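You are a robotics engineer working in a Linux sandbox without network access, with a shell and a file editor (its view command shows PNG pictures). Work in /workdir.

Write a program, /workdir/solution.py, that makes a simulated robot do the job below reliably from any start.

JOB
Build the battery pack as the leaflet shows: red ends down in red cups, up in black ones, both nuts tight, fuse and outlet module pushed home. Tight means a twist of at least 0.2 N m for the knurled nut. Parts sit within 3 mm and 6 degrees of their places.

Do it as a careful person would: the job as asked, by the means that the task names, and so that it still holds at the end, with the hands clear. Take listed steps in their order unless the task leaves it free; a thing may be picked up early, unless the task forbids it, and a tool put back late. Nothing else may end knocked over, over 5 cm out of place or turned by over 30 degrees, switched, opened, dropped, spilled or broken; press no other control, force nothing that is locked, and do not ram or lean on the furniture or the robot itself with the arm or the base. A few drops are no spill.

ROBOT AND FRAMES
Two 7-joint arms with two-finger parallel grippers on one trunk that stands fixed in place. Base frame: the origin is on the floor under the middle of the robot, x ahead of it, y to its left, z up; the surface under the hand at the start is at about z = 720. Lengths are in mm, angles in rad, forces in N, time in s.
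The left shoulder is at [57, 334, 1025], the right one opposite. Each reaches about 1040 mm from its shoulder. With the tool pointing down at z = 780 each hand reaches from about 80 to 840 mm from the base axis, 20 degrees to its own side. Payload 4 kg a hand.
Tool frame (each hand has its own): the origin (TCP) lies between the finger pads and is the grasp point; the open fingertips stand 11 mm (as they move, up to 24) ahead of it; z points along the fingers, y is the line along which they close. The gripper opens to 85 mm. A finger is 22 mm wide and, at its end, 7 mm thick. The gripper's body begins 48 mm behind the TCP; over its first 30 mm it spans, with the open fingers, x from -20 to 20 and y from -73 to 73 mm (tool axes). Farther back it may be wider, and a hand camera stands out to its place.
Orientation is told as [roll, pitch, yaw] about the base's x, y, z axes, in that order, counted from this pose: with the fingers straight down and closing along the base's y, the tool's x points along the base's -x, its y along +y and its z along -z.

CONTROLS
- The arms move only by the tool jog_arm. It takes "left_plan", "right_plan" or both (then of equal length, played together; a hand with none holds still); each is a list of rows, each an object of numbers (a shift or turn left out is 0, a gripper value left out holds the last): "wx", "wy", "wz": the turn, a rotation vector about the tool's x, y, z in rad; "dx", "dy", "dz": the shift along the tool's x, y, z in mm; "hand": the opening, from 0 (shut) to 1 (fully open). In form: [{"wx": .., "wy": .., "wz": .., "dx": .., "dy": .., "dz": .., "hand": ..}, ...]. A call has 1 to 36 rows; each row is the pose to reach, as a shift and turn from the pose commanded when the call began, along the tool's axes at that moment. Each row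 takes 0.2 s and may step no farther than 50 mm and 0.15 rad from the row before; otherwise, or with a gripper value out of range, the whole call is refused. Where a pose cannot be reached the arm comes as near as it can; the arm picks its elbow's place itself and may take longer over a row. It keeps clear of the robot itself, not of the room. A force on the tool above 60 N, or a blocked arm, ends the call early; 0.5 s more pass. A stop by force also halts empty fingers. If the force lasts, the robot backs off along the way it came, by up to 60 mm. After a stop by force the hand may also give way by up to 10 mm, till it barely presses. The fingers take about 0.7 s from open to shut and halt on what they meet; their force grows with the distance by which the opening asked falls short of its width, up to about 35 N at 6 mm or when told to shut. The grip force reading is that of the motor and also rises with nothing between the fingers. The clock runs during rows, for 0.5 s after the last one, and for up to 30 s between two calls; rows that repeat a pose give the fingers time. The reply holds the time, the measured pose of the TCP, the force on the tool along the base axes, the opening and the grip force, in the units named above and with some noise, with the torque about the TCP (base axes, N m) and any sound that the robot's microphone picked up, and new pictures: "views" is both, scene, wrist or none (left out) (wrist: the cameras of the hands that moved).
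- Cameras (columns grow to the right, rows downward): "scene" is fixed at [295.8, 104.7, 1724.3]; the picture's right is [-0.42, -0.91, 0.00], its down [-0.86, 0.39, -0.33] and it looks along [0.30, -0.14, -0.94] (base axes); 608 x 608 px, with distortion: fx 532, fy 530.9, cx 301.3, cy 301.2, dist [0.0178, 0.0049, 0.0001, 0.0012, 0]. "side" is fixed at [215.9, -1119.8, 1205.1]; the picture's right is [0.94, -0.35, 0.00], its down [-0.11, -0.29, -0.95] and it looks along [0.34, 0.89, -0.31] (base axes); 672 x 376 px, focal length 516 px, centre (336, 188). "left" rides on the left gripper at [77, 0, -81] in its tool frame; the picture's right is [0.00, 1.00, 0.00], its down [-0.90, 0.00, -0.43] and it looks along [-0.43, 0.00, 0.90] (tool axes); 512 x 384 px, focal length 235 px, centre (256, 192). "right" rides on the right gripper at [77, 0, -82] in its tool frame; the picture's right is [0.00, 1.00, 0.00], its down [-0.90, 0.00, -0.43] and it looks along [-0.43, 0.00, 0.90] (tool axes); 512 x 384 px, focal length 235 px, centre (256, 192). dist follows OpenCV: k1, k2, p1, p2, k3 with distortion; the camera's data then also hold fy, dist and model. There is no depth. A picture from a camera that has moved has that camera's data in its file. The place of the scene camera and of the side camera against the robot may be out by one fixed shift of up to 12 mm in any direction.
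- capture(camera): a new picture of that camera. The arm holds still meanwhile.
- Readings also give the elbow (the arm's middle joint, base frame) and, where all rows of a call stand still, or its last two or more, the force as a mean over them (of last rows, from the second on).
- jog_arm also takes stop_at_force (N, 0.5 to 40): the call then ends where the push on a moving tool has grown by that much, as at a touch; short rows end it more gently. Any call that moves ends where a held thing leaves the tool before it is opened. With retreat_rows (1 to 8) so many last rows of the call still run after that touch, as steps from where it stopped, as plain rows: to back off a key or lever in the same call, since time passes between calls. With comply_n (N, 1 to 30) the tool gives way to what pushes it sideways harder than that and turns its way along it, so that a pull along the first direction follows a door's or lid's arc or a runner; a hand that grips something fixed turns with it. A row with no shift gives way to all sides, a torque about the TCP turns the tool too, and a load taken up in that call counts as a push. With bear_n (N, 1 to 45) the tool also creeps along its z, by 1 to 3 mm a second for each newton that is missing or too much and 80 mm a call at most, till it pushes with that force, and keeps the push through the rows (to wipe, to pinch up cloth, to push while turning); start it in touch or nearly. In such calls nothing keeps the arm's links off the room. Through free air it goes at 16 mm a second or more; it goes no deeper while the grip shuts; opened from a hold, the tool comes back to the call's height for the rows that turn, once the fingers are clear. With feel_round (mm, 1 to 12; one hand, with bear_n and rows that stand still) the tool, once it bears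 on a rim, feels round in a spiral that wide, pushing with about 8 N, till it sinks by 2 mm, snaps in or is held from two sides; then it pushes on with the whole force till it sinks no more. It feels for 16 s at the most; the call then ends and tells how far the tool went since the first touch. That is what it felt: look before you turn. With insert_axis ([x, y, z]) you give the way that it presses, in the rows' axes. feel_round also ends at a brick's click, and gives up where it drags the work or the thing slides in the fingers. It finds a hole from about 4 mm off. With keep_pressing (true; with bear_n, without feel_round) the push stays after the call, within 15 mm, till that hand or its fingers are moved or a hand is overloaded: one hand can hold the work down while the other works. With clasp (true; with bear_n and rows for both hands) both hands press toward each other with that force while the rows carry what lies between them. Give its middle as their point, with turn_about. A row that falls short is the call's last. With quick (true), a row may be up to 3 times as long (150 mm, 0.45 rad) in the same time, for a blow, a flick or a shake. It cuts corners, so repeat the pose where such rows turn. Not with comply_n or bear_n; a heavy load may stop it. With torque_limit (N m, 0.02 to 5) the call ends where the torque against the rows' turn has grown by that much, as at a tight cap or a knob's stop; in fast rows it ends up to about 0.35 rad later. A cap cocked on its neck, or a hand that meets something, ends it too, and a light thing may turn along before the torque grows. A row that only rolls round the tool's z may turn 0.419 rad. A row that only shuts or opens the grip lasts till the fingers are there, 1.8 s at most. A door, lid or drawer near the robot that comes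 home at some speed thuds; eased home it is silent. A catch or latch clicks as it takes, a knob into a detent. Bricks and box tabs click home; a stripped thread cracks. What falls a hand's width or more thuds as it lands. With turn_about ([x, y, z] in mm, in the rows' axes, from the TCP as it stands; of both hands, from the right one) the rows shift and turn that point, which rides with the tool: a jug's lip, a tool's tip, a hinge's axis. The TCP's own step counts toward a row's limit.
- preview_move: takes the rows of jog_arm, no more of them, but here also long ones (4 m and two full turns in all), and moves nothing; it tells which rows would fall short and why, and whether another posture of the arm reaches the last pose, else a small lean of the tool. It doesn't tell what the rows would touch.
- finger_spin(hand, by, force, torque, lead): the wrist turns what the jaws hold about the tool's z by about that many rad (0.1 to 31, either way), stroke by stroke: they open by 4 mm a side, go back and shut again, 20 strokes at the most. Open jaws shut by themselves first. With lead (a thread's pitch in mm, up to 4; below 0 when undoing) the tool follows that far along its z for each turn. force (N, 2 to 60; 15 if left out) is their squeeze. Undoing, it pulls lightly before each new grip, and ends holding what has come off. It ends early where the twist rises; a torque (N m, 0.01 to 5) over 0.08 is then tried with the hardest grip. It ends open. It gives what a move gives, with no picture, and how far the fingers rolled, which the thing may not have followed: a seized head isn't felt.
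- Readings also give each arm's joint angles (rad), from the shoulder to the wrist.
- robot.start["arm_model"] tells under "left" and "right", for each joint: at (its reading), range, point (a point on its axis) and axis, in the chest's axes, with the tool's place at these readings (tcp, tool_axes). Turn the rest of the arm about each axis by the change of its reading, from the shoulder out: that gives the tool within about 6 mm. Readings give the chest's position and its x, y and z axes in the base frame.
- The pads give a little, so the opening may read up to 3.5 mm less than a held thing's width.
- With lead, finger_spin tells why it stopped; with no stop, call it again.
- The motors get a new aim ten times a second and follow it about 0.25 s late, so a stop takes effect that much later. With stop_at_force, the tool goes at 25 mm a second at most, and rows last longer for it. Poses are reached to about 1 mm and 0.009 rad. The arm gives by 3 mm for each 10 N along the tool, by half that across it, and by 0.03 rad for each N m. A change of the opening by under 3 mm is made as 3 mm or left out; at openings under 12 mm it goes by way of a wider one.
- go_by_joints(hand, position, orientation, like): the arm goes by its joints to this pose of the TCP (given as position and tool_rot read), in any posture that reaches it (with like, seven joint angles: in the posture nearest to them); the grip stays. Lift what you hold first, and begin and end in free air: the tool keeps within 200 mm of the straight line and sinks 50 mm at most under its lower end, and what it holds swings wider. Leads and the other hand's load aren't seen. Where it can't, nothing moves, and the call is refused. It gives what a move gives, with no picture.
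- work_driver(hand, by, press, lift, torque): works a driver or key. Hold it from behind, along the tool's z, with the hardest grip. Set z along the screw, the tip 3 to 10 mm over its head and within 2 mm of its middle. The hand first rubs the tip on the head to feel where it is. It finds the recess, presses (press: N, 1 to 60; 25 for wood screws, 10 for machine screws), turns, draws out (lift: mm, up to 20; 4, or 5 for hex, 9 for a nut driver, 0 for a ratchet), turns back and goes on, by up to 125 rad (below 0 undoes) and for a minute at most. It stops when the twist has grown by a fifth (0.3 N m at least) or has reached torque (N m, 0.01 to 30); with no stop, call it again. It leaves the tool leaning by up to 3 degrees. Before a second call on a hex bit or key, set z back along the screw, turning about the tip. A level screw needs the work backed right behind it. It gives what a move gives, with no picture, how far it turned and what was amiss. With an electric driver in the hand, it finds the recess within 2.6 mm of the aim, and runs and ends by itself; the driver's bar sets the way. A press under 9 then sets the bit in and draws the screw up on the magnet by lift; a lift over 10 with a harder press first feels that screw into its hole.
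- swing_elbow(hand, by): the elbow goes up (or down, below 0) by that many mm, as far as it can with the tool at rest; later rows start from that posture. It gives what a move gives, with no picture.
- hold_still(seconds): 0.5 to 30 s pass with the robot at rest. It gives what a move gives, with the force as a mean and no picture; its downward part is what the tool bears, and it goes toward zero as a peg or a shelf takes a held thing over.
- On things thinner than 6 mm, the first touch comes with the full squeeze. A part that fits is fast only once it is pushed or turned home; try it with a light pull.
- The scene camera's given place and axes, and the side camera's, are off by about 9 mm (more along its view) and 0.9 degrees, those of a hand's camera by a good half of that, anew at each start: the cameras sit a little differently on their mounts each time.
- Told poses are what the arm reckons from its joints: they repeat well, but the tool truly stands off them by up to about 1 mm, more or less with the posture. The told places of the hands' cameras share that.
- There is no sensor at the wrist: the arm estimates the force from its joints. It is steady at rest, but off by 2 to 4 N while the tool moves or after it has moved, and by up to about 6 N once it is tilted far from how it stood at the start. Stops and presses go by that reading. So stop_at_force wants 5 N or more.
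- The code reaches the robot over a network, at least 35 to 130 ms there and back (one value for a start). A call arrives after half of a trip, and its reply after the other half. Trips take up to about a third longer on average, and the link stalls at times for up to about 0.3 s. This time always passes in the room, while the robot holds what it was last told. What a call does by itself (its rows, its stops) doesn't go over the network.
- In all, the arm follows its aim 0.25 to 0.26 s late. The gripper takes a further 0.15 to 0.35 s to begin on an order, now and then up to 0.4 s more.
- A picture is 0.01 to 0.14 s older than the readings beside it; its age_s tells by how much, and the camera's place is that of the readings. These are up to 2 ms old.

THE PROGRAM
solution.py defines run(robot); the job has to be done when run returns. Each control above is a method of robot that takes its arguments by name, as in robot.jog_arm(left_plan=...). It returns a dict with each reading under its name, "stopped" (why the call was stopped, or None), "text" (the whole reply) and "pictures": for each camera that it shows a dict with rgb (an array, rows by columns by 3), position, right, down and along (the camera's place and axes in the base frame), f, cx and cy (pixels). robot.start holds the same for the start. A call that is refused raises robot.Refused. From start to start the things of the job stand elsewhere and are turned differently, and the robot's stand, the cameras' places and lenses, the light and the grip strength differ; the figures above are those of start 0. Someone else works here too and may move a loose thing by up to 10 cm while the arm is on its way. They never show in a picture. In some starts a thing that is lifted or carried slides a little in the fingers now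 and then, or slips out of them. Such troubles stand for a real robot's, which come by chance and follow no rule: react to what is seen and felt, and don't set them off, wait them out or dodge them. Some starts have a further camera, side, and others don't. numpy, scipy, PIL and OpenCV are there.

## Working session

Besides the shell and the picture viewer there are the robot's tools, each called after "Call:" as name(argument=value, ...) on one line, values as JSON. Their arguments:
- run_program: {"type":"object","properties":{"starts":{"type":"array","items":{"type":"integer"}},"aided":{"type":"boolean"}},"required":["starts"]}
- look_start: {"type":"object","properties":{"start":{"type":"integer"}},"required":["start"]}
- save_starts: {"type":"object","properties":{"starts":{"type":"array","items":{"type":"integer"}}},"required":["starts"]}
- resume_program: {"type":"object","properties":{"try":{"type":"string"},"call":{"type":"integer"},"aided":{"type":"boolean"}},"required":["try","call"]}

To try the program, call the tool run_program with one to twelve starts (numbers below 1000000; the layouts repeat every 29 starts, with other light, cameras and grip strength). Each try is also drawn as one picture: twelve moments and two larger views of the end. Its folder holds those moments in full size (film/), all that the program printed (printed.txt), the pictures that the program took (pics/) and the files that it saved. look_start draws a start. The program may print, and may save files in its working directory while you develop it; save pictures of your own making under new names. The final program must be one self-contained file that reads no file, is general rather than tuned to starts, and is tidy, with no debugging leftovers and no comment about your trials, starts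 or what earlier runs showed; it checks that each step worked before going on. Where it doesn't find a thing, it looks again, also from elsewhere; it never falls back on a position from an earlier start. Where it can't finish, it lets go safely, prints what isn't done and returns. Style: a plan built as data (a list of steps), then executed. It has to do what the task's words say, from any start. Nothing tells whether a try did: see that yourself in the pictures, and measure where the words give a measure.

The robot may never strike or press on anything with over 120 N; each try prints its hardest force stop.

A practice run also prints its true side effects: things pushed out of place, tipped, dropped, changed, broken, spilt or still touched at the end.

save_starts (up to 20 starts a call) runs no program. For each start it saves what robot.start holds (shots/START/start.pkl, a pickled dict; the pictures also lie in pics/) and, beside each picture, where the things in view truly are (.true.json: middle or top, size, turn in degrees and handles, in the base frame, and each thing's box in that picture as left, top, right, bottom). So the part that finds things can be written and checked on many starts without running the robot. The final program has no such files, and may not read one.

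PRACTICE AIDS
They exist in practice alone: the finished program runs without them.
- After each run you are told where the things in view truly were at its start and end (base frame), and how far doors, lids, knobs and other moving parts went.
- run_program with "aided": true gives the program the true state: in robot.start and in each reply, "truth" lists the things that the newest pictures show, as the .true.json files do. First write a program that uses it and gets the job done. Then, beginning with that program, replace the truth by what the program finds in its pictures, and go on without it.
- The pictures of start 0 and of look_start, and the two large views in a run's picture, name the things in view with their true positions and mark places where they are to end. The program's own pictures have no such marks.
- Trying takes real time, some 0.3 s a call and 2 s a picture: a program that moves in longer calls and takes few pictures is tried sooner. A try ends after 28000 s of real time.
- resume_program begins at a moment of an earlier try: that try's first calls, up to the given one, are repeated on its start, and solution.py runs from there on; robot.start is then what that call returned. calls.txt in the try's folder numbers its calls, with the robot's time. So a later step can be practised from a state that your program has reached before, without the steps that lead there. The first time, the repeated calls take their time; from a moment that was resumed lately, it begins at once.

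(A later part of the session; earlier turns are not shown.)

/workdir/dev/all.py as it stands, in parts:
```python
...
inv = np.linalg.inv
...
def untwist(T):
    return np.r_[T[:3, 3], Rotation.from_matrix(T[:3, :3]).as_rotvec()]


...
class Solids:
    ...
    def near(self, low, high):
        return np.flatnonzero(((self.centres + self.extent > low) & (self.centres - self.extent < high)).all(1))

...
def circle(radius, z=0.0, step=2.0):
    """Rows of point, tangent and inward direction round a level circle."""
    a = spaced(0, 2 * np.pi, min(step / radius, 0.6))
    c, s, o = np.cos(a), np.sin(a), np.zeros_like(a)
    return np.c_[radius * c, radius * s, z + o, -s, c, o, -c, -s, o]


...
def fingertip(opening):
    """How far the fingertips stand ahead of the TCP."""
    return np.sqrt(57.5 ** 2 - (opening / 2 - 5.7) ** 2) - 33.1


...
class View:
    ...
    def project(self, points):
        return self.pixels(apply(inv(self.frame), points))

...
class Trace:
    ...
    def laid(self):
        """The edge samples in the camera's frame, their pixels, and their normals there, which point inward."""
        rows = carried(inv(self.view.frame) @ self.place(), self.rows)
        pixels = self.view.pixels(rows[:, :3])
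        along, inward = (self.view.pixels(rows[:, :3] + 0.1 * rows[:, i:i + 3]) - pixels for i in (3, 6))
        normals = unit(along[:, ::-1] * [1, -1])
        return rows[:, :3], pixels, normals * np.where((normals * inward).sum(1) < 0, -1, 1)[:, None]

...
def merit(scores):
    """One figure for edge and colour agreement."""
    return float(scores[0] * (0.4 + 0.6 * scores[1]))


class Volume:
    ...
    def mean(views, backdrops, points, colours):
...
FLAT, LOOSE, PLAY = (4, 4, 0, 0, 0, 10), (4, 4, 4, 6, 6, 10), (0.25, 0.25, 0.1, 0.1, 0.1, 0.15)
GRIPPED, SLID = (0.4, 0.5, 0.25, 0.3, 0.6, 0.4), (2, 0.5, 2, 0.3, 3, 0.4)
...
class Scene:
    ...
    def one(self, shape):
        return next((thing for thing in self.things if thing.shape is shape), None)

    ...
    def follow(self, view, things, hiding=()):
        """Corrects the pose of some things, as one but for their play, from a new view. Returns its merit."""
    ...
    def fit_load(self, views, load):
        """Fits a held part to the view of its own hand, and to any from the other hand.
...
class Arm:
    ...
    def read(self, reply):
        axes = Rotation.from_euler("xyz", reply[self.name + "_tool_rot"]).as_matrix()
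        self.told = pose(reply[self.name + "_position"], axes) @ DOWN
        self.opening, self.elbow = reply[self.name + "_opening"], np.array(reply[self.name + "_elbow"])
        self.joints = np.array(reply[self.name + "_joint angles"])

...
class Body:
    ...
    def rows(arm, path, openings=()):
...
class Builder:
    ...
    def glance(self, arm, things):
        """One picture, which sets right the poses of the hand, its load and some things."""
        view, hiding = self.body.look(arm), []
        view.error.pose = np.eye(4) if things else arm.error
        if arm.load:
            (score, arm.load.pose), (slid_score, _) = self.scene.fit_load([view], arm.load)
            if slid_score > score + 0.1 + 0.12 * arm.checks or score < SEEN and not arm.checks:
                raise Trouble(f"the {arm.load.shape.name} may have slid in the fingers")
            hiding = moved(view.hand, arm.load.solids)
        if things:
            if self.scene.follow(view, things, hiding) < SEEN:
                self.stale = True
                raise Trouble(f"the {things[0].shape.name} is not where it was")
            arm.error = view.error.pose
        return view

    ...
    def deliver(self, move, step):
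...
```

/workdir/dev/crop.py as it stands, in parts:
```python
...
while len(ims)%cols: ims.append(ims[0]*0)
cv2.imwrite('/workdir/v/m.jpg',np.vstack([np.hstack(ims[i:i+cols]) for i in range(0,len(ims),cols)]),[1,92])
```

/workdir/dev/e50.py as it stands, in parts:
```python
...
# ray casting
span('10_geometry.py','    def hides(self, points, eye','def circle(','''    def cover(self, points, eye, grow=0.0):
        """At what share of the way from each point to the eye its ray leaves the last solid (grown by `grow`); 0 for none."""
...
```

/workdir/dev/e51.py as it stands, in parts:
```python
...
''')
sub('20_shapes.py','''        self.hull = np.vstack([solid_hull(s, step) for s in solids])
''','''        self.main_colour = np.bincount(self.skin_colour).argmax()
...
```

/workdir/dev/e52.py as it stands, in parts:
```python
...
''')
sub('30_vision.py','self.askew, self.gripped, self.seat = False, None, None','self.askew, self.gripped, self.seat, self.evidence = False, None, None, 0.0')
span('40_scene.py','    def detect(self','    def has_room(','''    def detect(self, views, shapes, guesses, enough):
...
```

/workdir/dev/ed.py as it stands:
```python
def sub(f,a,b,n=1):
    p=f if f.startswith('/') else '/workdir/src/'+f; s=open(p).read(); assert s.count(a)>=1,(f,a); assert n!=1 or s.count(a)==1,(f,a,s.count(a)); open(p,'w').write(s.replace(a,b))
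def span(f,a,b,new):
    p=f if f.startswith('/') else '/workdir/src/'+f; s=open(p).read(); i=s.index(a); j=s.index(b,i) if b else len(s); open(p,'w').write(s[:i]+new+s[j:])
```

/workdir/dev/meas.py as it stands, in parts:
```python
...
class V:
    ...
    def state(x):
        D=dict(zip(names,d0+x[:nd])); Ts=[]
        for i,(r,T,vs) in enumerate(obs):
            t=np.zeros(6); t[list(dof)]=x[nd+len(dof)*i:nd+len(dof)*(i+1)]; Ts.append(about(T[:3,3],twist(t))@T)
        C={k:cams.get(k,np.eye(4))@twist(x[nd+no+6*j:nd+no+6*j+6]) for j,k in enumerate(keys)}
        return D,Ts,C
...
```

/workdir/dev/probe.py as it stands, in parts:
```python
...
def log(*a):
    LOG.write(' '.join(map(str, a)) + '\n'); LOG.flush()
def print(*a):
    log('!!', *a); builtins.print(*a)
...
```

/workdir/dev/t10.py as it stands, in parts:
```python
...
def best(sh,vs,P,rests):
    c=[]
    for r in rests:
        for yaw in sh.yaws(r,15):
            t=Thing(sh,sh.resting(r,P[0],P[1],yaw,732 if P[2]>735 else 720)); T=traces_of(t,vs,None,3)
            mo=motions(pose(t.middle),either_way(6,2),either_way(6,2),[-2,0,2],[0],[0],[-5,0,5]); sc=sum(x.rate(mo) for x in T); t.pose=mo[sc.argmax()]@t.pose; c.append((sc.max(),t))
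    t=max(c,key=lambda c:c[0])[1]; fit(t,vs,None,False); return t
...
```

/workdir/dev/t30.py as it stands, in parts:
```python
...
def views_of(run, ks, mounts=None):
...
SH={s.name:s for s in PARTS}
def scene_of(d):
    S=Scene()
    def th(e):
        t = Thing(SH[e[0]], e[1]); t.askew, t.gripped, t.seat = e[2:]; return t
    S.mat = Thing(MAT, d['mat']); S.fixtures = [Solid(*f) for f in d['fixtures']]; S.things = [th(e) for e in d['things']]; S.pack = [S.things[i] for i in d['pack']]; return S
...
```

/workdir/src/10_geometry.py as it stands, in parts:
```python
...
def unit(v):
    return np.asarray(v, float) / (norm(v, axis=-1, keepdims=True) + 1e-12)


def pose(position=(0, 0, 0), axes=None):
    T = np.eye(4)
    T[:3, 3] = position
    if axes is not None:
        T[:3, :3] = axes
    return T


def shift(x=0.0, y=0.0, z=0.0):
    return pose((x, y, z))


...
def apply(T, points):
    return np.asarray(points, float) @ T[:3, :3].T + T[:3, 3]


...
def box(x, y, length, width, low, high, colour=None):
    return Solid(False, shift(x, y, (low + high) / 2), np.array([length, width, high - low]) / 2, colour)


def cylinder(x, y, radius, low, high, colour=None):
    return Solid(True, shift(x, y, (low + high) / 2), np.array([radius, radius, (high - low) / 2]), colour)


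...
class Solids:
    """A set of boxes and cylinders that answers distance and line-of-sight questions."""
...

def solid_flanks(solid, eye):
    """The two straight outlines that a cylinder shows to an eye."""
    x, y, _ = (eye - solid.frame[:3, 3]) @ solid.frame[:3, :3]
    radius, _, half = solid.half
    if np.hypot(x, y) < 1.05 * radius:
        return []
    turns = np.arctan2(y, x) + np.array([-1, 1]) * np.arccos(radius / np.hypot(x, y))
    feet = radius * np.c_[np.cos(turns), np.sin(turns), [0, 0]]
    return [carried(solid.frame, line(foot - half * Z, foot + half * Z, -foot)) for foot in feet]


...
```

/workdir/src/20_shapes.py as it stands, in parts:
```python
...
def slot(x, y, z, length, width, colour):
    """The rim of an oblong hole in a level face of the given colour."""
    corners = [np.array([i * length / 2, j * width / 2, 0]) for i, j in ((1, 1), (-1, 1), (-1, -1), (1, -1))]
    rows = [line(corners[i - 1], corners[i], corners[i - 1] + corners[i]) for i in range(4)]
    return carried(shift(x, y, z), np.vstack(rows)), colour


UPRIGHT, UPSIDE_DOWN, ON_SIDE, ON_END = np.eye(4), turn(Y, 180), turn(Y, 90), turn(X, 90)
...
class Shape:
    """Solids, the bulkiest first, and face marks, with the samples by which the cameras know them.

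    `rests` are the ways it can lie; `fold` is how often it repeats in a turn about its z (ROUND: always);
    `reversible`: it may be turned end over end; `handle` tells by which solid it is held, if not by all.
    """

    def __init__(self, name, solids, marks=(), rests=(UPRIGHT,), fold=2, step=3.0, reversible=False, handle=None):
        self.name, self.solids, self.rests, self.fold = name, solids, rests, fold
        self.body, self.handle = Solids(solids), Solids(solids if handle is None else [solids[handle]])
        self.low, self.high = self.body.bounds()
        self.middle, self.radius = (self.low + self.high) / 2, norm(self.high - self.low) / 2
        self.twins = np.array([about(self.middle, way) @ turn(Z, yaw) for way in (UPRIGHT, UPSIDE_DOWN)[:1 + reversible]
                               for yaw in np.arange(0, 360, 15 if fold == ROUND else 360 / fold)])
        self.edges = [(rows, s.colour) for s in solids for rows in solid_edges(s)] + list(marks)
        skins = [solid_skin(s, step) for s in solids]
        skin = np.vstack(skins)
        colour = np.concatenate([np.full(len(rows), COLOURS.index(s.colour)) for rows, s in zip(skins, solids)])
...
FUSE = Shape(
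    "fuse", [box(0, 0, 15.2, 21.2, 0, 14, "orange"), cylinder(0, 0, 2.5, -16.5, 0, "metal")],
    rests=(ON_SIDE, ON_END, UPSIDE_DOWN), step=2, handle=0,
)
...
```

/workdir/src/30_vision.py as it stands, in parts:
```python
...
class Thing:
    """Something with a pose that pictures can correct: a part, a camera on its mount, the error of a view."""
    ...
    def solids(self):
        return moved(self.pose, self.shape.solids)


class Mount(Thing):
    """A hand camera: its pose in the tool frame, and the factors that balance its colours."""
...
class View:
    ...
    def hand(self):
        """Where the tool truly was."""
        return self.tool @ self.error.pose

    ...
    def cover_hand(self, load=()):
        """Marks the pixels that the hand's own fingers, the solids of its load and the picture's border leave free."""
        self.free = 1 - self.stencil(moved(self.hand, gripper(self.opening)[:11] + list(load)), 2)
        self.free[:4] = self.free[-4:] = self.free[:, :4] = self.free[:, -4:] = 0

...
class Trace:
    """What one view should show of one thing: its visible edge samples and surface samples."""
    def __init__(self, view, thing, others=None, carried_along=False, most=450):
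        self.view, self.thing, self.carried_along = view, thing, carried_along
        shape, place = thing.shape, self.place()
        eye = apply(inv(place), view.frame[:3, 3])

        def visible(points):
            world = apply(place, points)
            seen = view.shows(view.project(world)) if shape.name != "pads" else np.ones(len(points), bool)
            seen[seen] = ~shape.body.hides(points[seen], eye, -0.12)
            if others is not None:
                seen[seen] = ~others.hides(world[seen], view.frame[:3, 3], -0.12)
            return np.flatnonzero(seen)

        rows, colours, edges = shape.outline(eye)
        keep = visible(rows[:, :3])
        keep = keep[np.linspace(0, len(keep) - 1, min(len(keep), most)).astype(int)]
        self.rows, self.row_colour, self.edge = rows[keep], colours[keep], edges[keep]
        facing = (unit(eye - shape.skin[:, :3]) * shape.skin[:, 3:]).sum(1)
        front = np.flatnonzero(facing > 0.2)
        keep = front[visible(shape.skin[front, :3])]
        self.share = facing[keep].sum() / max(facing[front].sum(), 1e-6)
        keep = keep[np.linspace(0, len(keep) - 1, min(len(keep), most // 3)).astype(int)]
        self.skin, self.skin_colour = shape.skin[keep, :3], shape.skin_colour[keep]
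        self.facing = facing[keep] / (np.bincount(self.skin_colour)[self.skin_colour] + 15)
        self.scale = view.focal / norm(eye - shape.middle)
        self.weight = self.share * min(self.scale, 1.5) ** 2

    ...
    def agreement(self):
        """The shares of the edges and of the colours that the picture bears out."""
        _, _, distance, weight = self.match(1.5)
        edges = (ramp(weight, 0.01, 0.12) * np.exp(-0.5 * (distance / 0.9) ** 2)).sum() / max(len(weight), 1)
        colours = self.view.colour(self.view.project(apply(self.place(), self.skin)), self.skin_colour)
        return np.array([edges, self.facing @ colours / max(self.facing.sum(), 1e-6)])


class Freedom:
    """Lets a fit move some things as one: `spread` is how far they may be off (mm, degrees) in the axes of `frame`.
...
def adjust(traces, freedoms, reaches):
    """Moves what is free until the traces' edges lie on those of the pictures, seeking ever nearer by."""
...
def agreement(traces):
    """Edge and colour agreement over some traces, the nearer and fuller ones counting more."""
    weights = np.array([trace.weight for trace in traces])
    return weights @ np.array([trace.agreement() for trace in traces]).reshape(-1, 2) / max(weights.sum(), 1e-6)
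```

```bash
cd /workdir/dev; cp -r ../src bak/src_2030; python - <<'EOF'
from ed import *
sub('20_shapes.py','''    `reversible`: it may be turned end over end; `handle` tells by which solid it is held, if not by all.
    """

    def __init__(self, name, solids, marks=(), rests=(UPRIGHT,), fold=2, step=3.0, reversible=False, handle=None):
        self.name, self.solids, self.rests, self.fold = name, solids, rests, fold
''','''    `reversible`: it may be turned end over end; `handle` tells by which solid it is held, if not by all;
    `fillet` is the radius to which the twelve edges of its first solid are rounded.
    """

    def __init__(self, name, solids, marks=(), rests=(UPRIGHT,), fold=2, step=3.0, reversible=False, handle=None,
                 fillet=0.0):
        self.name, self.solids, self.rests, self.fold, self.fillet = name, solids, rests, fold, fillet
''')
sub('10_geometry.py','''def solid_flanks(solid, eye):''','''def rounded(rows, radii, eye):
    """Where an eye sees the samples of square edges, if these are rounded to some radii."""
    points, tangents, inward = np.hsplit(rows, 3)
    normals = unit(np.cross(tangents, eye - points))
    slant = (normals * inward).sum(1, keepdims=True)
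    outward = np.where(np.abs(slant) > 0.5 ** 0.5, -np.sign(slant) * normals, -inward)
    return np.c_[points + radii[:, None] * (2 ** 0.5 * inward + outward), tangents, inward]


def solid_flanks(solid, eye):''')
sub('30_vision.py','''        self.rows, self.row_colour, self.edge = rows[keep], colours[keep], edges[keep]
''','''        self.rows, self.row_colour = rounded(rows[keep], shape.fillet * (edges[keep] < 12), eye), colours[keep]
''')
EOF
grep -n "\.edge\b" ../src/*.py; cat lib.py | head -20; cat > t56.py <<'EOF'
from t30 import *
import re,glob,os,lib
name=sys.argv[1]; SH0=SH[name]
def make(p):
    L,W,H,r,pr,pl=p
    if name=='fuse': return Shape('fuse',[box(0,0,L,W,0,H,'orange'),cylinder(0,0,pr,-pl,0,'metal')],rests=SH0.rests,step=2,handle=0,fillet=r)
    return Shape('outlet',[box(0,0,L,W,0,H,'ivory')]+[cylinder(x,y,pr,-pl,0) for x in (-8,8) for y in (-10,10)],[slot(x,0,H,5,12,'ivory') for x in (-4.5,4.5)],rests=SH0.rests,handle=0,fillet=r)
C=[]
for d in sorted(glob.glob('/workdir/runs/019*')+glob.glob('/workdir/runs/020*')):
    txt=open(d+'/log.txt').read(); ks={}
    for m in re.finditer(r'v(\d+) follow %s merit ([\d.]+)'%name,txt):
        if float(m[2])>.4 and list(ks.values()).count('f')<2: ks[int(m[1])]='f'
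    m=re.search(r'v(\d+) load %s merit ([\d.]+)'%name,txt)
    if m: ks[int(m[1])]='l'
    m=re.findall(r'v(\d+) bears %s True'%name,txt)
    if m: ks[int(m[-1])]='b'
    for v in views_of(d,set(ks)):
        S=scene_of(v.state); a=v.state['arms'][0 if np.allclose(v.state['arms'][0]['told'],v.tool) else 1]; v.mount=Mount(a['mount']); v.cover_hand()
        if ks[v.k]=='l': C.append(('l',v,v.hand@a['load'][3],Solids(S.solids())))
        else:
            t=S.one(SH0); S.follow(v,S.pack if ks[v.k]=='b' else [t]); C.append((ks[v.k],v,t.pose,Solids(S.solids(t))))
def score(p):
    sh=make(p); out={'f':[],'l':[],'b':[]}
    for kind,v,place,others in C:
        t=Thing(sh,place if kind=='b' else place@pose(SH0.body.centres[0]-sh.body.centres[0]))
        if kind=='f': t.pose=shift(z=apply(place,SH0.hull)[:,2].min()-apply(t.pose,sh.hull)[:,2].min())@t.pose
        tr=Trace(v,t,others)
        if len(tr.rows)<8: continue
        adjust([tr],[Freedom([t],pose(t.middle),FLAT) if kind!='l' else Freedom([t],v.hand@shift(z=14),GRIPPED)],[2,1.5,1.5])
        out[kind].append(merit(Trace(v,t,others).agreement()))
    return np.array([np.mean(x) for x in out.values()])
P=np.array({'fuse':[15.2,21.2,14,0,2.5,16.5],'outlet':[29.5,35.7,19.7,0,1.2,9.7]}[name]); print(len(C),P,score(P),flush=True)
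P=np.array({'fuse':[16,22,14,1.5,2.5,16.5],'outlet':[30,36,20,1.5,1.2,9.7]}[name]); best=score(P); print(P,best,flush=True)
for st in (.4,.4,.2):
    for i in range(6):
        for s in (st,-st):
            while True:
                Q=P.copy(); Q[i]+=s*(.5 if i==4 else 1); sc=score(Q)
                if sc.sum()>best.sum()+.001 and Q[i]>=0: P,best=Q,sc
                else: break
    print(P,best,flush=True)
EOF
(timeout 570 python t56.py outlet > o1.txt 2>&1 &) ; timeout 570 python t56.py fuse; sleep 20; cat o1.txt
```

```text
import sys,pickle,glob,json,time
sys.path.insert(0,'/workdir/dev')
from sheet import sheet
exec(compile(''.join(open(f).read() for f in sorted(glob.glob('/workdir/src/*.py'))),'/workdir/dev/all.py','exec'))
open('/workdir/dev/all.py','w').write(''.join(open(f).read() for f in sorted(glob.glob('/workdir/src/*.py'))))
np.set_printoptions(precision=2,suppress=True,linewidth=220)
R0=np.diag([-1.,1,-1])
def toolpose(rd,h): return pose(rd[h+'_position'],Rotation.from_euler('xyz',rd[h+'_tool_rot']).as_matrix()@R0)
def campose(p): return pose(p['position'],Rotation.from_matrix(np.c_[p['right'],p['down'],p['along']]).as_matrix())
def load(run,tags=None):
    L=[p for p in pickle.load(open(f'/workdir/runs/{run}/log.pkl','rb')) if p['cam'] in('left','right') and (tags is None or p['tag'] in tags)]
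    M={}; V=[]
    for p in L:
        h=p['cam']; t=toolpose(p['read'],h)
        if h not in M: M[h]=Mount(inv(t)@campose(p)); M[h].told=M[h].pose
        v=View(p,M[h],t,p['read'][h+'_opening']); v.rgb=p['rgb']; v.name=h; v.tag=p['tag']; V.append(v)
    return V,M
def truth(s):
    out=[]
    for c in('scene','side','left','right'):
70 [15.2 21.2 14.   0.   2.5 16.5] [0.68 0.53 0.72]
[16.  22.  14.   1.5  2.5 16.5] [0.63 0.53 0.71]
[16.  21.6 14.8  1.9  2.7 16.1] [0.69 0.56 0.71]
[16.  22.  14.8  1.9  2.7 16.1] [0.67 0.56 0.73]
[16.  21.8 15.   1.9  2.7 16.1] [0.68 0.55 0.73]
61 [29.5 35.7 19.7  0.   1.2  9.7] [0.85 0.59 0.74]
[30.  36.  20.   1.5  1.2  9.7] [0.82 0.56 0.74]
[30.  36.4 20.8  1.9  1.2  9.3] [0.86 0.61 0.77]
[30.  36.4 21.2  1.9  1.2  8.5] [0.87 0.63 0.78]
[30.  36.4 21.4  1.9  1.2  8.5] [0.87 0.63 0.79]
```

```bash
cd /workdir/dev; cat > t57.py <<'EOF'
from t30 import *
import re,glob,os,lib
name=sys.argv[1]; SH0=SH[name]
def make(p):
    L,W,H,r,pr,pl=p
    if name=='fuse': return Shape('fuse',[box(0,0,L,W,0,H,'orange'),cylinder(0,0,pr,-pl,0,'metal')],rests=SH0.rests,step=2,handle=0,fillet=r)
    return Shape('outlet',[box(0,0,L,W,0,H,'ivory')]+[cylinder(x,y,pr,-pl,0) for x in (-8,8) for y in (-10,10)],[slot(x,0,H,5,12,'ivory') for x in (-4.5,4.5)],rests=SH0.rests,handle=0,fillet=r)
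shs=[SH0]+[make(p) for p in eval(sys.argv[2])]; ims=[]
for d in sorted(glob.glob('/workdir/runs/019*')+glob.glob('/workdir/runs/020*')):
    txt=open(d+'/log.txt').read()
    m=re.search(r'MOVE deliver[^\n]*\n(?:[^\n]*\n){0,8}?   v(\d+) load %s merit ([\d.]+)'%name,txt)
    if not m: continue
    for v in views_of(d,{int(m[1])}):
        S=scene_of(v.state); a=v.state['arms'][0 if np.allclose(v.state['arms'][0]['told'],v.tool) else 1]; v.mount=Mount(a['mount']); v.cover_hand(); out=''
        for sh in shs:
            t=Thing(sh); t.gripped=g=a['load'][3]@pose(SH0.body.centres[0]-sh.body.centres[0]); near,far=S.fit_load([v],t); f=shift(z=fingertip(v.opening)-8)
            tw=lambda T:np.r_[untwist(T)[:3],np.degrees(untwist(T)[3:])][[0,2,4]].round(1)
            out+=' | %.2f %.2f %s'%(near[0],far[0],tw(inv(f)@far[1]@inv(g)@f))
        print(d[-2:],v.k,'pin',(-g[:3,2]).round(1),out,flush=True)
        t.pose=near[1]; tr=Trace(v,t,None,True); c=v.project(apply(v.hand,t.middle)[None])[0].round().astype(int); x0,y0=c-30
        im=cv2.resize(v.rgb[y0:y0+60,x0:x0+60],None,fx=5,fy=5,interpolation=cv2.INTER_CUBIC)
        for q in (tr.laid()[1]-[x0,y0]+.5)*5-.5: cv2.circle(im,tuple(q.round().astype(int).tolist()),1,(0,255,255),-1)
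        cv2.putText(im,d[-2:],(4,20),0,.7,(255,255,0),2); ims.append(im[...,::-1])
while len(ims)%5: ims.append(ims[0]*0)
cv2.imwrite('/workdir/v/m.jpg',np.vstack([np.hstack(ims[i:i+5]) for i in range(0,len(ims),5)]),[1,90])
EOF
timeout 570 python t57.py fuse "[(16,22,15,2,2.6,16)]"
```

```text
61 154 pin [ 0.7 -0.   0.7]  | 0.75 0.80 [ 0.6 -0.9  0.5] | 0.79 0.81 [-0.4  0.4  2.1]
62 121 pin [ 0.7 -0.   0.7]  | 0.75 0.86 [-1.7  2.   4.9] | 0.79 0.79 [-0. -0.  0.]
63 121 pin [-0.7 -0.   0.7]  | 0.43 0.59 [-2.5  2.9  6.9] | 0.56 0.48 [ 0.2 -0.8 -0.3]
64 140 pin [-0.9 -0.   0.5]  | 0.46 0.59 [-9.4  9.2 21. ] | 0.44 0.47 [-4.5  3.7  5.5]
65 170 pin [ 0.7 -0.   0.7]  | 0.76 0.81 [-5.9  8.1  7.1] | 0.70 0.77 [-3.8  5.2 -1.1]
66 157 pin [-0.7 -0.   0.7]  | 0.53 0.66 [-3.   3.3  7.7] | 0.48 0.52 [-3.4  3.7 11.7]
67 133 pin [-0.9  0.   0.5]  | 0.62 0.61 [-1.7  1.5  2. ] | 0.60 0.59 [-0.9  0.3  2.5]
68 146 pin [-0.3  0.   1. ]  | 0.73 0.79 [ 2.1 -2.5 -0.9] | 0.66 0.75 [ 2.3 -2.6 -1.6]
69 135 pin [-0.7 -0.   0.7]  | 0.29 0.46 [-1.9  0.9  7.9] | 0.24 0.43 [-3.7  3.   7.1]
70 133 pin [-0.5  0.   0.9]  | 0.46 0.62 [ 4.2 -3.5 -4.2] | 0.51 0.63 [ 2.7 -1.7 -3.9]
71 184 pin [-0.7 -0.   0.7]  | 0.40 0.50 [-1.1  0.4  5.2] | 0.38 0.41 [-3.2  3.1  5.6]
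72 137 pin [-0.5 -0.   0.9]  | 0.41 0.56 [ 4.6 -5.  -3.4] | 0.45 0.57 [ 2.9 -2.4 -6.1]
73 130 pin [0.5 0.  0.9]  | 0.66 0.67 [-0.   0.1 -0.7] | 0.74 0.76 [ 0.1 -0.1 -0.3]
74 127 pin [0.7 0.  0.7]  | 0.76 0.82 [-3.3  4.4  6.1] | 0.78 0.76 [-2.7  3.6 -0.5]
75 141 pin [-0.2  0.   1. ]  | 0.74 0.76 [ 0.4 -0.5 -1.8] | 0.63 0.71 [ 0.5 -0.7 -3.3]
76 138 pin [ 0.5 -0.   0.9]  | 0.59 0.57 [ 0.2  0.2 -1. ] | 0.60 0.60 [ 0.3  0.2 -0.7]
77 158 pin [-0.8  0.   0.5]  | 0.58 0.67 [-7.1  9.3 17.9] | 0.56 0.53 [-0.4  1.4  0.9]
78 134 pin [ 0.7 -0.   0.7]  | 0.80 0.85 [ 0.9 -1.4 -1.3] | 0.85 0.84 [ 0.1 -0.5  0.6]
87 131 pin [ 0.7 -0.   0.7]  | 0.78 0.82 [-3.2  4.8  7.2] | 0.74 0.77 [-0.7  1.2 -0.6]
88 142 pin [-0.7 -0.   0.7]  | 0.59 0.75 [-2.2  2.5  8.3] | 0.60 0.69 [-5.   6.8  9.9]
89 180 pin [-0.4  0.   0.9]  | 0.66 0.77 [-1.5  2.1  3.4] | 0.58 0.73 [-1.2  2.   2.3]
```

View /workdir/v/m.jpg

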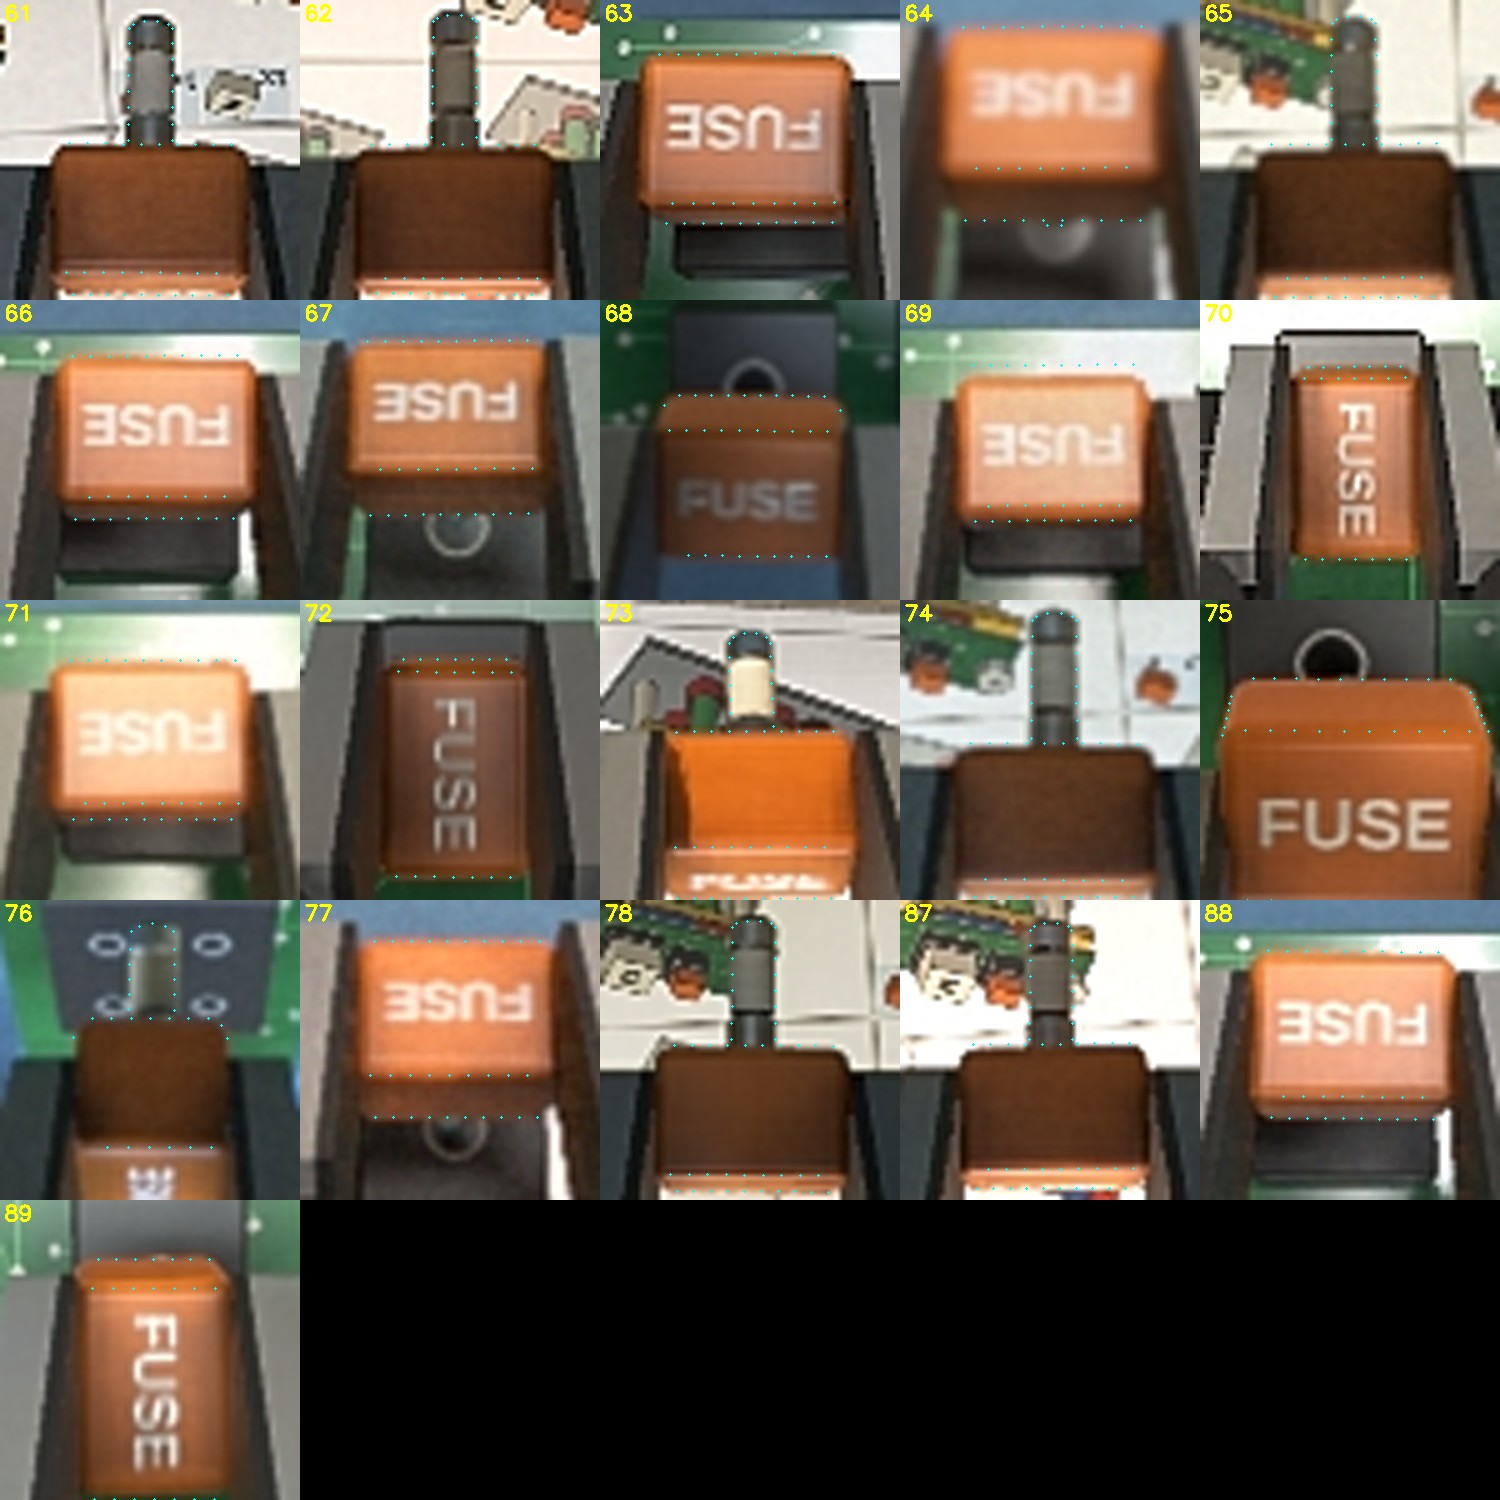

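```bash
cd /workdir/dev; python - <<'EOF'
from ed import *
sub('20_shapes.py','''"fuse", [box(0, 0, 15.2, 21.2, 0, 14, "orange"), cylinder(0, 0, 2.5, -16.5, 0, "metal")],
    rests=(ON_SIDE, ON_END, UPSIDE_DOWN), step=2, handle=0,''','''"fuse", [box(0, 0, 16, 21.8, 0, 14.8, "orange"), cylinder(0, 0, 2.6, -16.1, 0, "metal")],
    rests=(ON_SIDE, ON_END, UPSIDE_DOWN), step=2, handle=0, fillet=1.9,''')
EOF
cat > t58.py <<'EOF'
from t30 import *
import re,glob,os,lib
tw=lambda T:np.r_[untwist(T)[:3],np.degrees(untwist(T)[3:])][[0,2,4]].round(1)
for d in sorted(glob.glob('/workdir/runs/019*')+glob.glob('/workdir/runs/020*')):
    L=open(d+'/log.txt').read().split('\n'); ks={}
    for i,l in enumerate(L):
        if 'may have slid' in l:
            m=re.search(r'v(\d+) load',L[i-1]); e=next((x for x in L[i:i+25] if 'EXAM' in x),'')
            if m: ks[int(m[1])]=re.sub(r' +',' ',e[e.find('merit'):])
    for v in views_of(d,set(ks)):
        S=scene_of(v.state); a=v.state['arms'][0 if np.allclose(v.state['arms'][0]['told'],v.tool) else 1]; v.mount=Mount(a['mount']); v.cover_hand()
        t=Thing(SH[a['load'][0]]); t.gripped=g=a['load'][3]; near,far=S.fit_load([v],t); f=shift(z=fingertip(v.opening)-8)
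        t.pose=near[1]; tr=Trace(v,t,None,True); _,p0,nrm=tr.laid(); t.pose=far[1]; p1=tr.laid()[1]; dd=np.abs(((p1-p0)*nrm).sum(1))
        print(d[-2:],v.k,t.shape.name[:4],'%.2f %.2f'%(near[0],far[0]),'px %.1f %.1f'%(np.sqrt((dd**2).mean()),np.percentile(dd,90)) if len(dd) else '',tw(inv(f)@far[1]@inv(g)@f),'|',ks[v.k][6:].replace('off ',''),flush=True)
EOF
timeout 570 python t58.py | sort -k3,3 -s
```

```text
69 92 blac 0.06 0.73 px 3.0 4.0 [-0.8  3.8  0.6] | 0.63 [ 0.98 0.11 0.45 -0.62] far 0.74 [-0.45 0.12 3.16 0.89]
69 95 blac 0.07 0.69 px 3.3 4.0 [-0.3  3.4  0. ] | 0.61 [ 1.12 0.11 0.39 -0.32] far 0.76 [0.17 0.09 2.43 0.28]
74 95 blue 0.27 0.67 px 5.3 6.8 [-0.4  5.  -4.1] | 0.41 [-0.86 -0.3 -0.11 0.02] far 0.78 [-0.23 0.14 4.67 -4.24]
77 115 blue 0.13 0.66 px 5.5 8.7 [-0.2  5.9  1.6] | 0.10 [ 0.12 0.06 -0. -0.06] far 0.75 [-0.16 0.08 5.63 1.8 ]
64 51 cell 0.45 0.58 px 2.3 3.8 [-0.3  2.7  0.3] | 0.52 [ 0.2 0.15 0.04 -0.52] far 0.55 [ 0.83 0.16 -0.34 -1.59]
65 47 cell 0.25 0.62 px 4.7 7.7 [ 0.4  5.3 -0.8] | 0.41 [-0.41 -0.06 -0.06 -0.23] far 0.74 [-0.59 -0.03 5.86 -0.77]
67 58 cell 0.52 0.63 px 1.0 2.2 [-3.6  4.1  3. ] | 0.58 [-0.05 -0. -0.01 -0.05] far 0.59 [-0.61 -0.01 -0.5 0.67]
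67 69 cell 0.34 0.46 px 3.0 5.7 [ 2.9 -3.6  4.6] | 0.56 [-0.21 -0.2 -0.13 0.3 ] far 0.57 [ 0.19 -0.11 -1.43 0.27]
69 42 cell 0.24 0.40 px 3.6 6.4 [1.6 1.6 4.3] | 0.30 [ 0.08 -0.21 0.1 -0.22] far 0.58 [-0.52 -0.18 3.89 -0.51]
69 60 cell 0.24 0.53 px 10.0 16.1 [ 1.3 12.   0.1] | 0.32 [-0.03 -0.46 0.02 0.02] far 0.60 [ 0.39 -0.36 13.04 -0.01]
71 14 cell 0.20 0.53 px 8.0 12.8 [-0.6 12.7  0.7] | 0.35 [ 0.16 -0.09 0.06 0.27] far 0.70 [-0.8 -0.08 12.74 0.49]
71 46 cell 0.31 0.44 px 2.2 3.1 [ 1.2 -2.2  3.5] | 0.56 [-0.21 0.04 -0.01 -0.06] far 0.58 [-1.11 -0.06 -0.05 0.75]
71 60 cell 0.32 0.74 px 3.7 5.0 [-0.8 -4.  -6.1] | 0.56 [-0.09 0.25 -0.07 -0.08] far 0.55 [-0.07 0.19 -0.71 -0.79]
71 63 cell 0.32 0.73 px 3.7 5.0 [-0.4 -4.5 -6.2] | 0.56 [-0.08 -0.11 -0.07 -0.04] far 0.54 [-0.28 -0.09 -0.43 -0.06]
72 39 cell 0.49 0.63 px 2.5 4.9 [0.2 1.5 4.5] | 0.60 [ 0.08 -0.2 0.02 0.46] far 0.61 [-0.01 -0.22 0.12 0.62]
73 58 cell 0.49 0.59 px 1.5 2.6 [-1.7  2.7  3.2] | 0.62 [ 0.03 -0.25 -0.05 0.23] far 0.63 [ 0.48 -0.23 -0.79 0.01]
74 15 cell 0.45 0.59 px 1.0 1.7 [-0.5  2.3  0.3] | 0.60 [ 0.37 -0.07 0.24 -0.19] far 0.66 [-0.01 -0.02 1.6 -0.4 ]
74 18 cell 0.39 0.63 px 2.1 3.6 [ 0.4  2.5 -0.3] | 0.56 [ 0.25 -0.14 0.21 0.35] far 0.68 [0.09 0.03 2.55 0.08]
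75 59 cell 0.54 0.64 px 0.9 1.8 [-3.4  3.8  2.8] | 0.60 [-0.07 -0.19 0.12 0.14] far 0.62 [-1.44 -0.33 1.16 1.23]
75 67 cell 0.37 0.63 px 3.7 5.9 [ 0.8  0.  -3.5] | 0.53 [-0.11 -0.06 -0.18 -0.97] far 0.66 [ 0.97 0.03 -0.42 -3.2 ]
77 34 cell 0.38 0.82 px 3.3 5.9 [-0.3 -3.  -4.5] | 0.59 [ 0.34 -0.16 -0.1 0.01] far 0.61 [ 1.23 -0.25 -1.54 -0.17]
78 64 cell 0.10 0.37 px 3.2 4.3 [ 3.5 -1.1  1. ] | 0.56 [ 0.71 -0.02 0.16 -0.33] far 0.66 [ 1.88 -0.09 0.41 0.55]
79 42 cell 0.60 0.72 px 0.8 1.3 [-0.1  1.8  0. ] | 0.73 [ 0.38 -0.03 0.39 -0.13] far 0.74 [-0.37 -0.07 1.85 -0.23]
79 53 cell 0.42 0.53 px 2.9 5.7 [-0.5  1.7  6. ] | 0.58 [-0.3 0.12 -0.19 0.52] far 0.58 [-0.2 0.08 -0.59 0.7 ]
79 82 cell 0.18 0.55 px 1.5 2.6 [-4.8  5.2  3.8] | 0.42 [-0.07 0.11 0.17 0.91] far 0.52 [-1.15 -0.13 0.7 4.03]
88 64 cell 0.14 0.41 px 5.5 8.6 [ 0.3  5.5 -0.5] | 0.35 [ 0.01 0.27 -0.02 0.68] far 0.65 [-3.03 0.05 8.71 0.63]
89 40 cell 0.27 0.42 px 2.5 4.1 [ 2.6 -0.9  2. ] | 0.58 [0.05 0.23 0.08 0.42] far 0.59 [-0.49 0.19 0.73 0.8 ]
89 70 cell 0.61 0.75 px 0.6 0.9 [ 2.7 -3.6 -2. ] | 0.78 [ 0.19 -0.08 -0. 0.19] far 0.78 [ 0.56 -0.09 -0.43 0.5 ]
62 121 fuse 0.82 0.81 px 2.2 4.8 [-4.9  6.6  9.2] | 0.63 [ 0.02 0.18 -0.09 -0.1 ] far 0.63 [ 0.5 0.16 -0.81 -0.44]
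63 121 fuse 0.55 0.47 px 0.2 0.3 [ 0.  -0.7 -0.3] | 
63 135 fuse 0.17 0.39 px 2.0 2.9 [0.9 0.8 1.3] | 0.26 [-0.03 0.13 -0.01 0.01] far 0.54 [-1.02 -0.13 3.85 -0.9 ]
63 141 fuse 0.21 0.72 px 3.2 4.5 [ 0.3  2.3 -2.9] | 0.52 [ 0.79 -0.09 0.25 0.02] far 0.70 [ 0.58 -0.06 1.36 -1.46]
64 140 fuse 0.13 0.49 px 1.7 1.7 [-4.6  3.8  5.2] | 0.37 [-0.27 0.23 -0.15 -0.24] far 0.52 [-1.36 0.26 -1.43 4.11]
64 143 fuse 0.45 0.48 px 1.4 2.1 [-2.5  4.5  1.9] | 0.57 [ 0.03 0.15 0. -0.12] far 0.59 [ 0.2 0.13 0.13 -1.38]
66 157 fuse 0.48 0.55 px 2.4 4.1 [-5.6  6.6 10. ] | 0.59 [-0.46 0.15 -0.11 -0.2 ] far 0.63 [-0.98 0.11 0.1 -0.42]
68 140 fuse 0.23 0.50 px 2.6 3.9 [ 3.1 -2.3  4.4] | 0.25 [ 0.1 -0.07 0.09 0.13] far 0.49 [ 3.3 -0.13 -0.59 1.18]
69 135 fuse 0.25 0.42 px 1.5 1.9 [-4.9  5.2  5.9] | 0.53 [-0.17 0.22 0.02 -0.15] far 0.59 [-2.39 0.22 1.06 2.81]
70 127 fuse 0.64 0.76 px 0.6 1.1 [ 0.4 -1.4 -3.1] | 0.48 [-0.14 -0.09 -0.11 -0.15] far 0.48 [ 0.22 -0.1 -0.68 -3.49]
70 133 fuse 0.53 0.63 px 0.8 1.5 [ 2.9 -2.  -4. ] | 0.66 [ 0.33 0. 0.06 -0.34] far 0.76 [ 0.79 -0.03 0.66 -3.34]
71 184 fuse 0.34 0.43 px 1.3 2.2 [-2.4  1.7  6.1] | 0.62 [-0.72 -0.02 -0.14 -0. ] far 0.70 [-1.66 0.13 0.55 4.24]
71 187 fuse 0.46 0.55 px 0.9 1.3 [-0.2  1.8  1.7] | 0.62 [0.73 0.25 0.39 0.06] far 0.68 [-0.19 0.23 2.13 -1.14]
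72 131 fuse 0.69 0.83 px 0.9 1.9 [-0.7  0.3  3.8] | 0.50 [-0.07 -0.05 -0.08 -0.09] far 0.54 [ 0.18 -0.12 -0.5 5.08]
72 137 fuse 0.39 0.56 px 1.1 1.4 [ 3.1 -2.6 -6.2] | 0.71 [ 0.45 0.01 -0.06 -0.55] far 0.76 [ 1.41 0.04 -0.73 -3.53]
74 131 fuse 0.76 0.80 px 2.2 4.6 [-5.5  8.1  7.9] | 0.51 [-0.13 0.22 -0.08 0.22] far 0.59 [-0.34 0.22 -0.3 4.15]
74 134 fuse 0.34 0.72 px 3.2 4.8 [-1.1  5.4 -0.5] | 0.28 [0.15 0.01 0.03 0.07] far 0.56 [-0.07 0.13 3.08 0.6 ]
77 146 fuse 0.34 0.50 px 0.7 1.0 [-0.8 -0.4  0.1] | 0.52 [-0.47 0. -0.33 -0.17] far 0.52 [-0.01 -0.12 -1.09 -5.1 ]
77 155 fuse 0.51 0.66 px 1.2 1.3 [-1.6  1.5 -4. ] | 0.48 [-0.64 0.02 -0.31 -0.46] far 0.62 [-0.11 0.02 -2.62 2.84]
88 142 fuse 0.59 0.70 px 2.8 4.7 [-5.1  6.9  9.9] | 0.65 [-0.52 0.22 -0.06 -0.18] far 0.64 [-0.99 0.21 0.47 -0.14]
89 174 fuse 0.69 0.81 px 0.6 1.1 [ 0.2 -1.2 -3.4] | 0.23 [-0.06 -0.02 0.03 0. ] far 0.45 [ 0.07 0.02 3.81 -3.81]
89 180 fuse 0.59 0.73 px 0.6 0.9 [-0.9  1.8  2.3] | 0.38 [-0.05 -0.04 0.08 -0.09] far 0.56 [ 0.01 0.07 2.18 -9.46]
89 183 fuse 0.42 0.80 px 2.0 2.9 [ 4.9 -4.5 -2.1] | 0.59 [-0.06 0.09 0.01 0.02] far 0.60 [-0.18 0.09 0.09 0.27]
71 136 hold 0.17 0.58 px 9.1 13.8 [1.  9.9 1. ] | 0.23 [ 0.07 0.19 0.15 -0.06] far 0.65 [ 1.11 -0.09 9.75 1.01]
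61 140 nut 0.54 0.64 px 2.9 5.7 [ -4.    4.5 -16.8] | 0.49 [ 0.23 -0.03 0.13 0.09] far 0.53 [ 0.74 0.01 -0.55 0.01]
79 149 nut 0.43 0.57 px 3.1 5.4 [ 3.7 -6.9 -4.8] | 0.36 [-0.18 0.04 -0.07 0.05] far 0.46 [ 0.05 0.15 -1.06 -2.32]
79 152 nut 0.37 0.62 px 3.2 4.7 [ 3.4 -1.  -4.8] | 0.34 [-0.14 -0.16 -0.08 0.05] far 0.48 [2.13 0.16 1.19 0.15]
79 158 nut 0.47 0.65 px 0.9 1.3 [-2.4  3.9 -0.7] | 0.43 [-0.03 0.08 0.18 0. ] far 0.48 [-0.8 0.07 1.85 0.68]
79 181 nut 0.49 0.62 px 0.9 1.6 [-1.8  3.2  0. ] | 0.44 [-0.05 -0.02 0.14 0. ] far 0.48 [-0.81 -0.01 1.51 0.31]
61 160 outl 0.35 0.73 px 3.5 6.1 [0.5 3.3 3.3] | 0.37 [ 0.1 0.03 0.08 -0.38] far 0.67 [-0.05 0.02 3.58 3.97]
62 130 outl 0.53 0.66 px 1.2 2.7 [ 1.  -0.6  3.3] | 0.60 [ 0.31 -0.17 0.1 0.44] far 0.65 [ 0.77 -0.21 -0.9 3.85]
64 156 outl 0.60 0.70 px 1.2 3.0 [ 0.5 -0.4  3.2] | 0.58 [ 0.24 0.12 0.05 -0.1 ] far 0.64 [ 0.57 0.18 -0.63 1.97]
66 167 outl 0.25 0.64 px 6.7 11.8 [1.1 6.1 6.2] | 0.21 [-0.13 -0.01 0.03 0.12] far 0.62 [0.28 0.12 9.32 3.25]
71 198 outl 0.51 0.62 px 1.2 2.2 [ 3.5 -3.8  1.4] | 0.62 [ 0.01 0.04 -0.04 0.17] far 0.61 [ 0.28 0.06 -0.44 0.52]
77 165 outl 0.57 0.68 px 1.6 3.6 [ 1.  -1.8  4.1] | 0.60 [-0.11 -0.09 -0.16 0.31] far 0.63 [ 0.35 -0.13 -1.16 3.15]
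78 141 outl 0.58 0.70 px 1.5 3.5 [ 2.1 -2.1  4.8] | 0.67 [ 0.6 0.12 0.08 -0.22] far 0.69 [ 0.97 0.15 -0.15 -0.62]
89 222 outl 0.77 0.87 px 0.6 1.3 [-1.2  1.8 -0.8] | 0.62 [ 0.07 -0.2 0.24 -0.36] far 0.66 [-0.59 -0.2 1.25 -2.12]
61 84 red  0.52 0.72 px 0.8 1.2 [-1.6  4.2 -0.5] | 0.70 [ 0.54 0.05 0.49 -0.12] far 0.80 [-1.09 0.03 3.31 -0.64]
68 96 red  0.67 0.77 px 0.6 1.1 [-3.8  4.  -0.3] | 0.86 [-0.52 0.08 -0.17 0.2 ] far 0.85 [-0.41 0.09 -0.44 0.64]
71 144 red  0.21 0.62 px 3.0 4.1 [ -0.8   4.9 -10. ] | 0.41 [-0.18 0.03 0.09 -0.03] far 0.72 [-0.11 -0.03 3.66 -9.58]
87 90 red  0.62 0.73 px 3.0 5.0 [ -6.4   9.5 -16.1] | 0.74 [-0.09 0.12 -0.03 -0.06] far 0.72 [-0.02 0.12 -0.12 -0.25]
89 102 red  0.48 0.61 px 3.2 5.5 [ -7.1  10.2 -16.7] | 0.71 [-0.18 0.02 -0.03 -0.06] far 0.71 [-0.23 0.01 0.02 -0.34]
64 69 slee 0.36 0.54 px 20.9 37.0 [ 10.3   7.1 -17.7] | 0.45 [-0.03 -0.28 -0.05 0.12] far 0.47 [ 1.11 -0.13 -2.12 0.09]
71 116 slee 0.51 0.70 px 18.7 28.3 [-3.1 -9.7 13.5] | 0.59 [-0.05 0.12 -0.09 0.04] far 0.59 [ 0.26 0.13 -0.62 0.29]
72 80 slee 0.51 0.64 px 0.7 1.1 [1.2 0.3 0. ] | 0.66 [0.46 0.09 0.19 0.46] far 0.76 [ 1.09 0.01 0.24 -0.03]
77 85 slee 0.32 0.50 px 2.7 5.5 [-0.6 -2.8  0.5] | 0.34 [-0.61 0.07 -0.11 -0.25] far 0.59 [ 0.04 -0.03 -3.56 0.3 ]
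79 100 slee 0.38 0.49 px 1.3 2.2 [-0.8 -0.5  1.4] | 0.57 [-0.04 0.04 -0.17 0.24] far 0.59 [ 0.39 0.02 -1.78 0.48]
```

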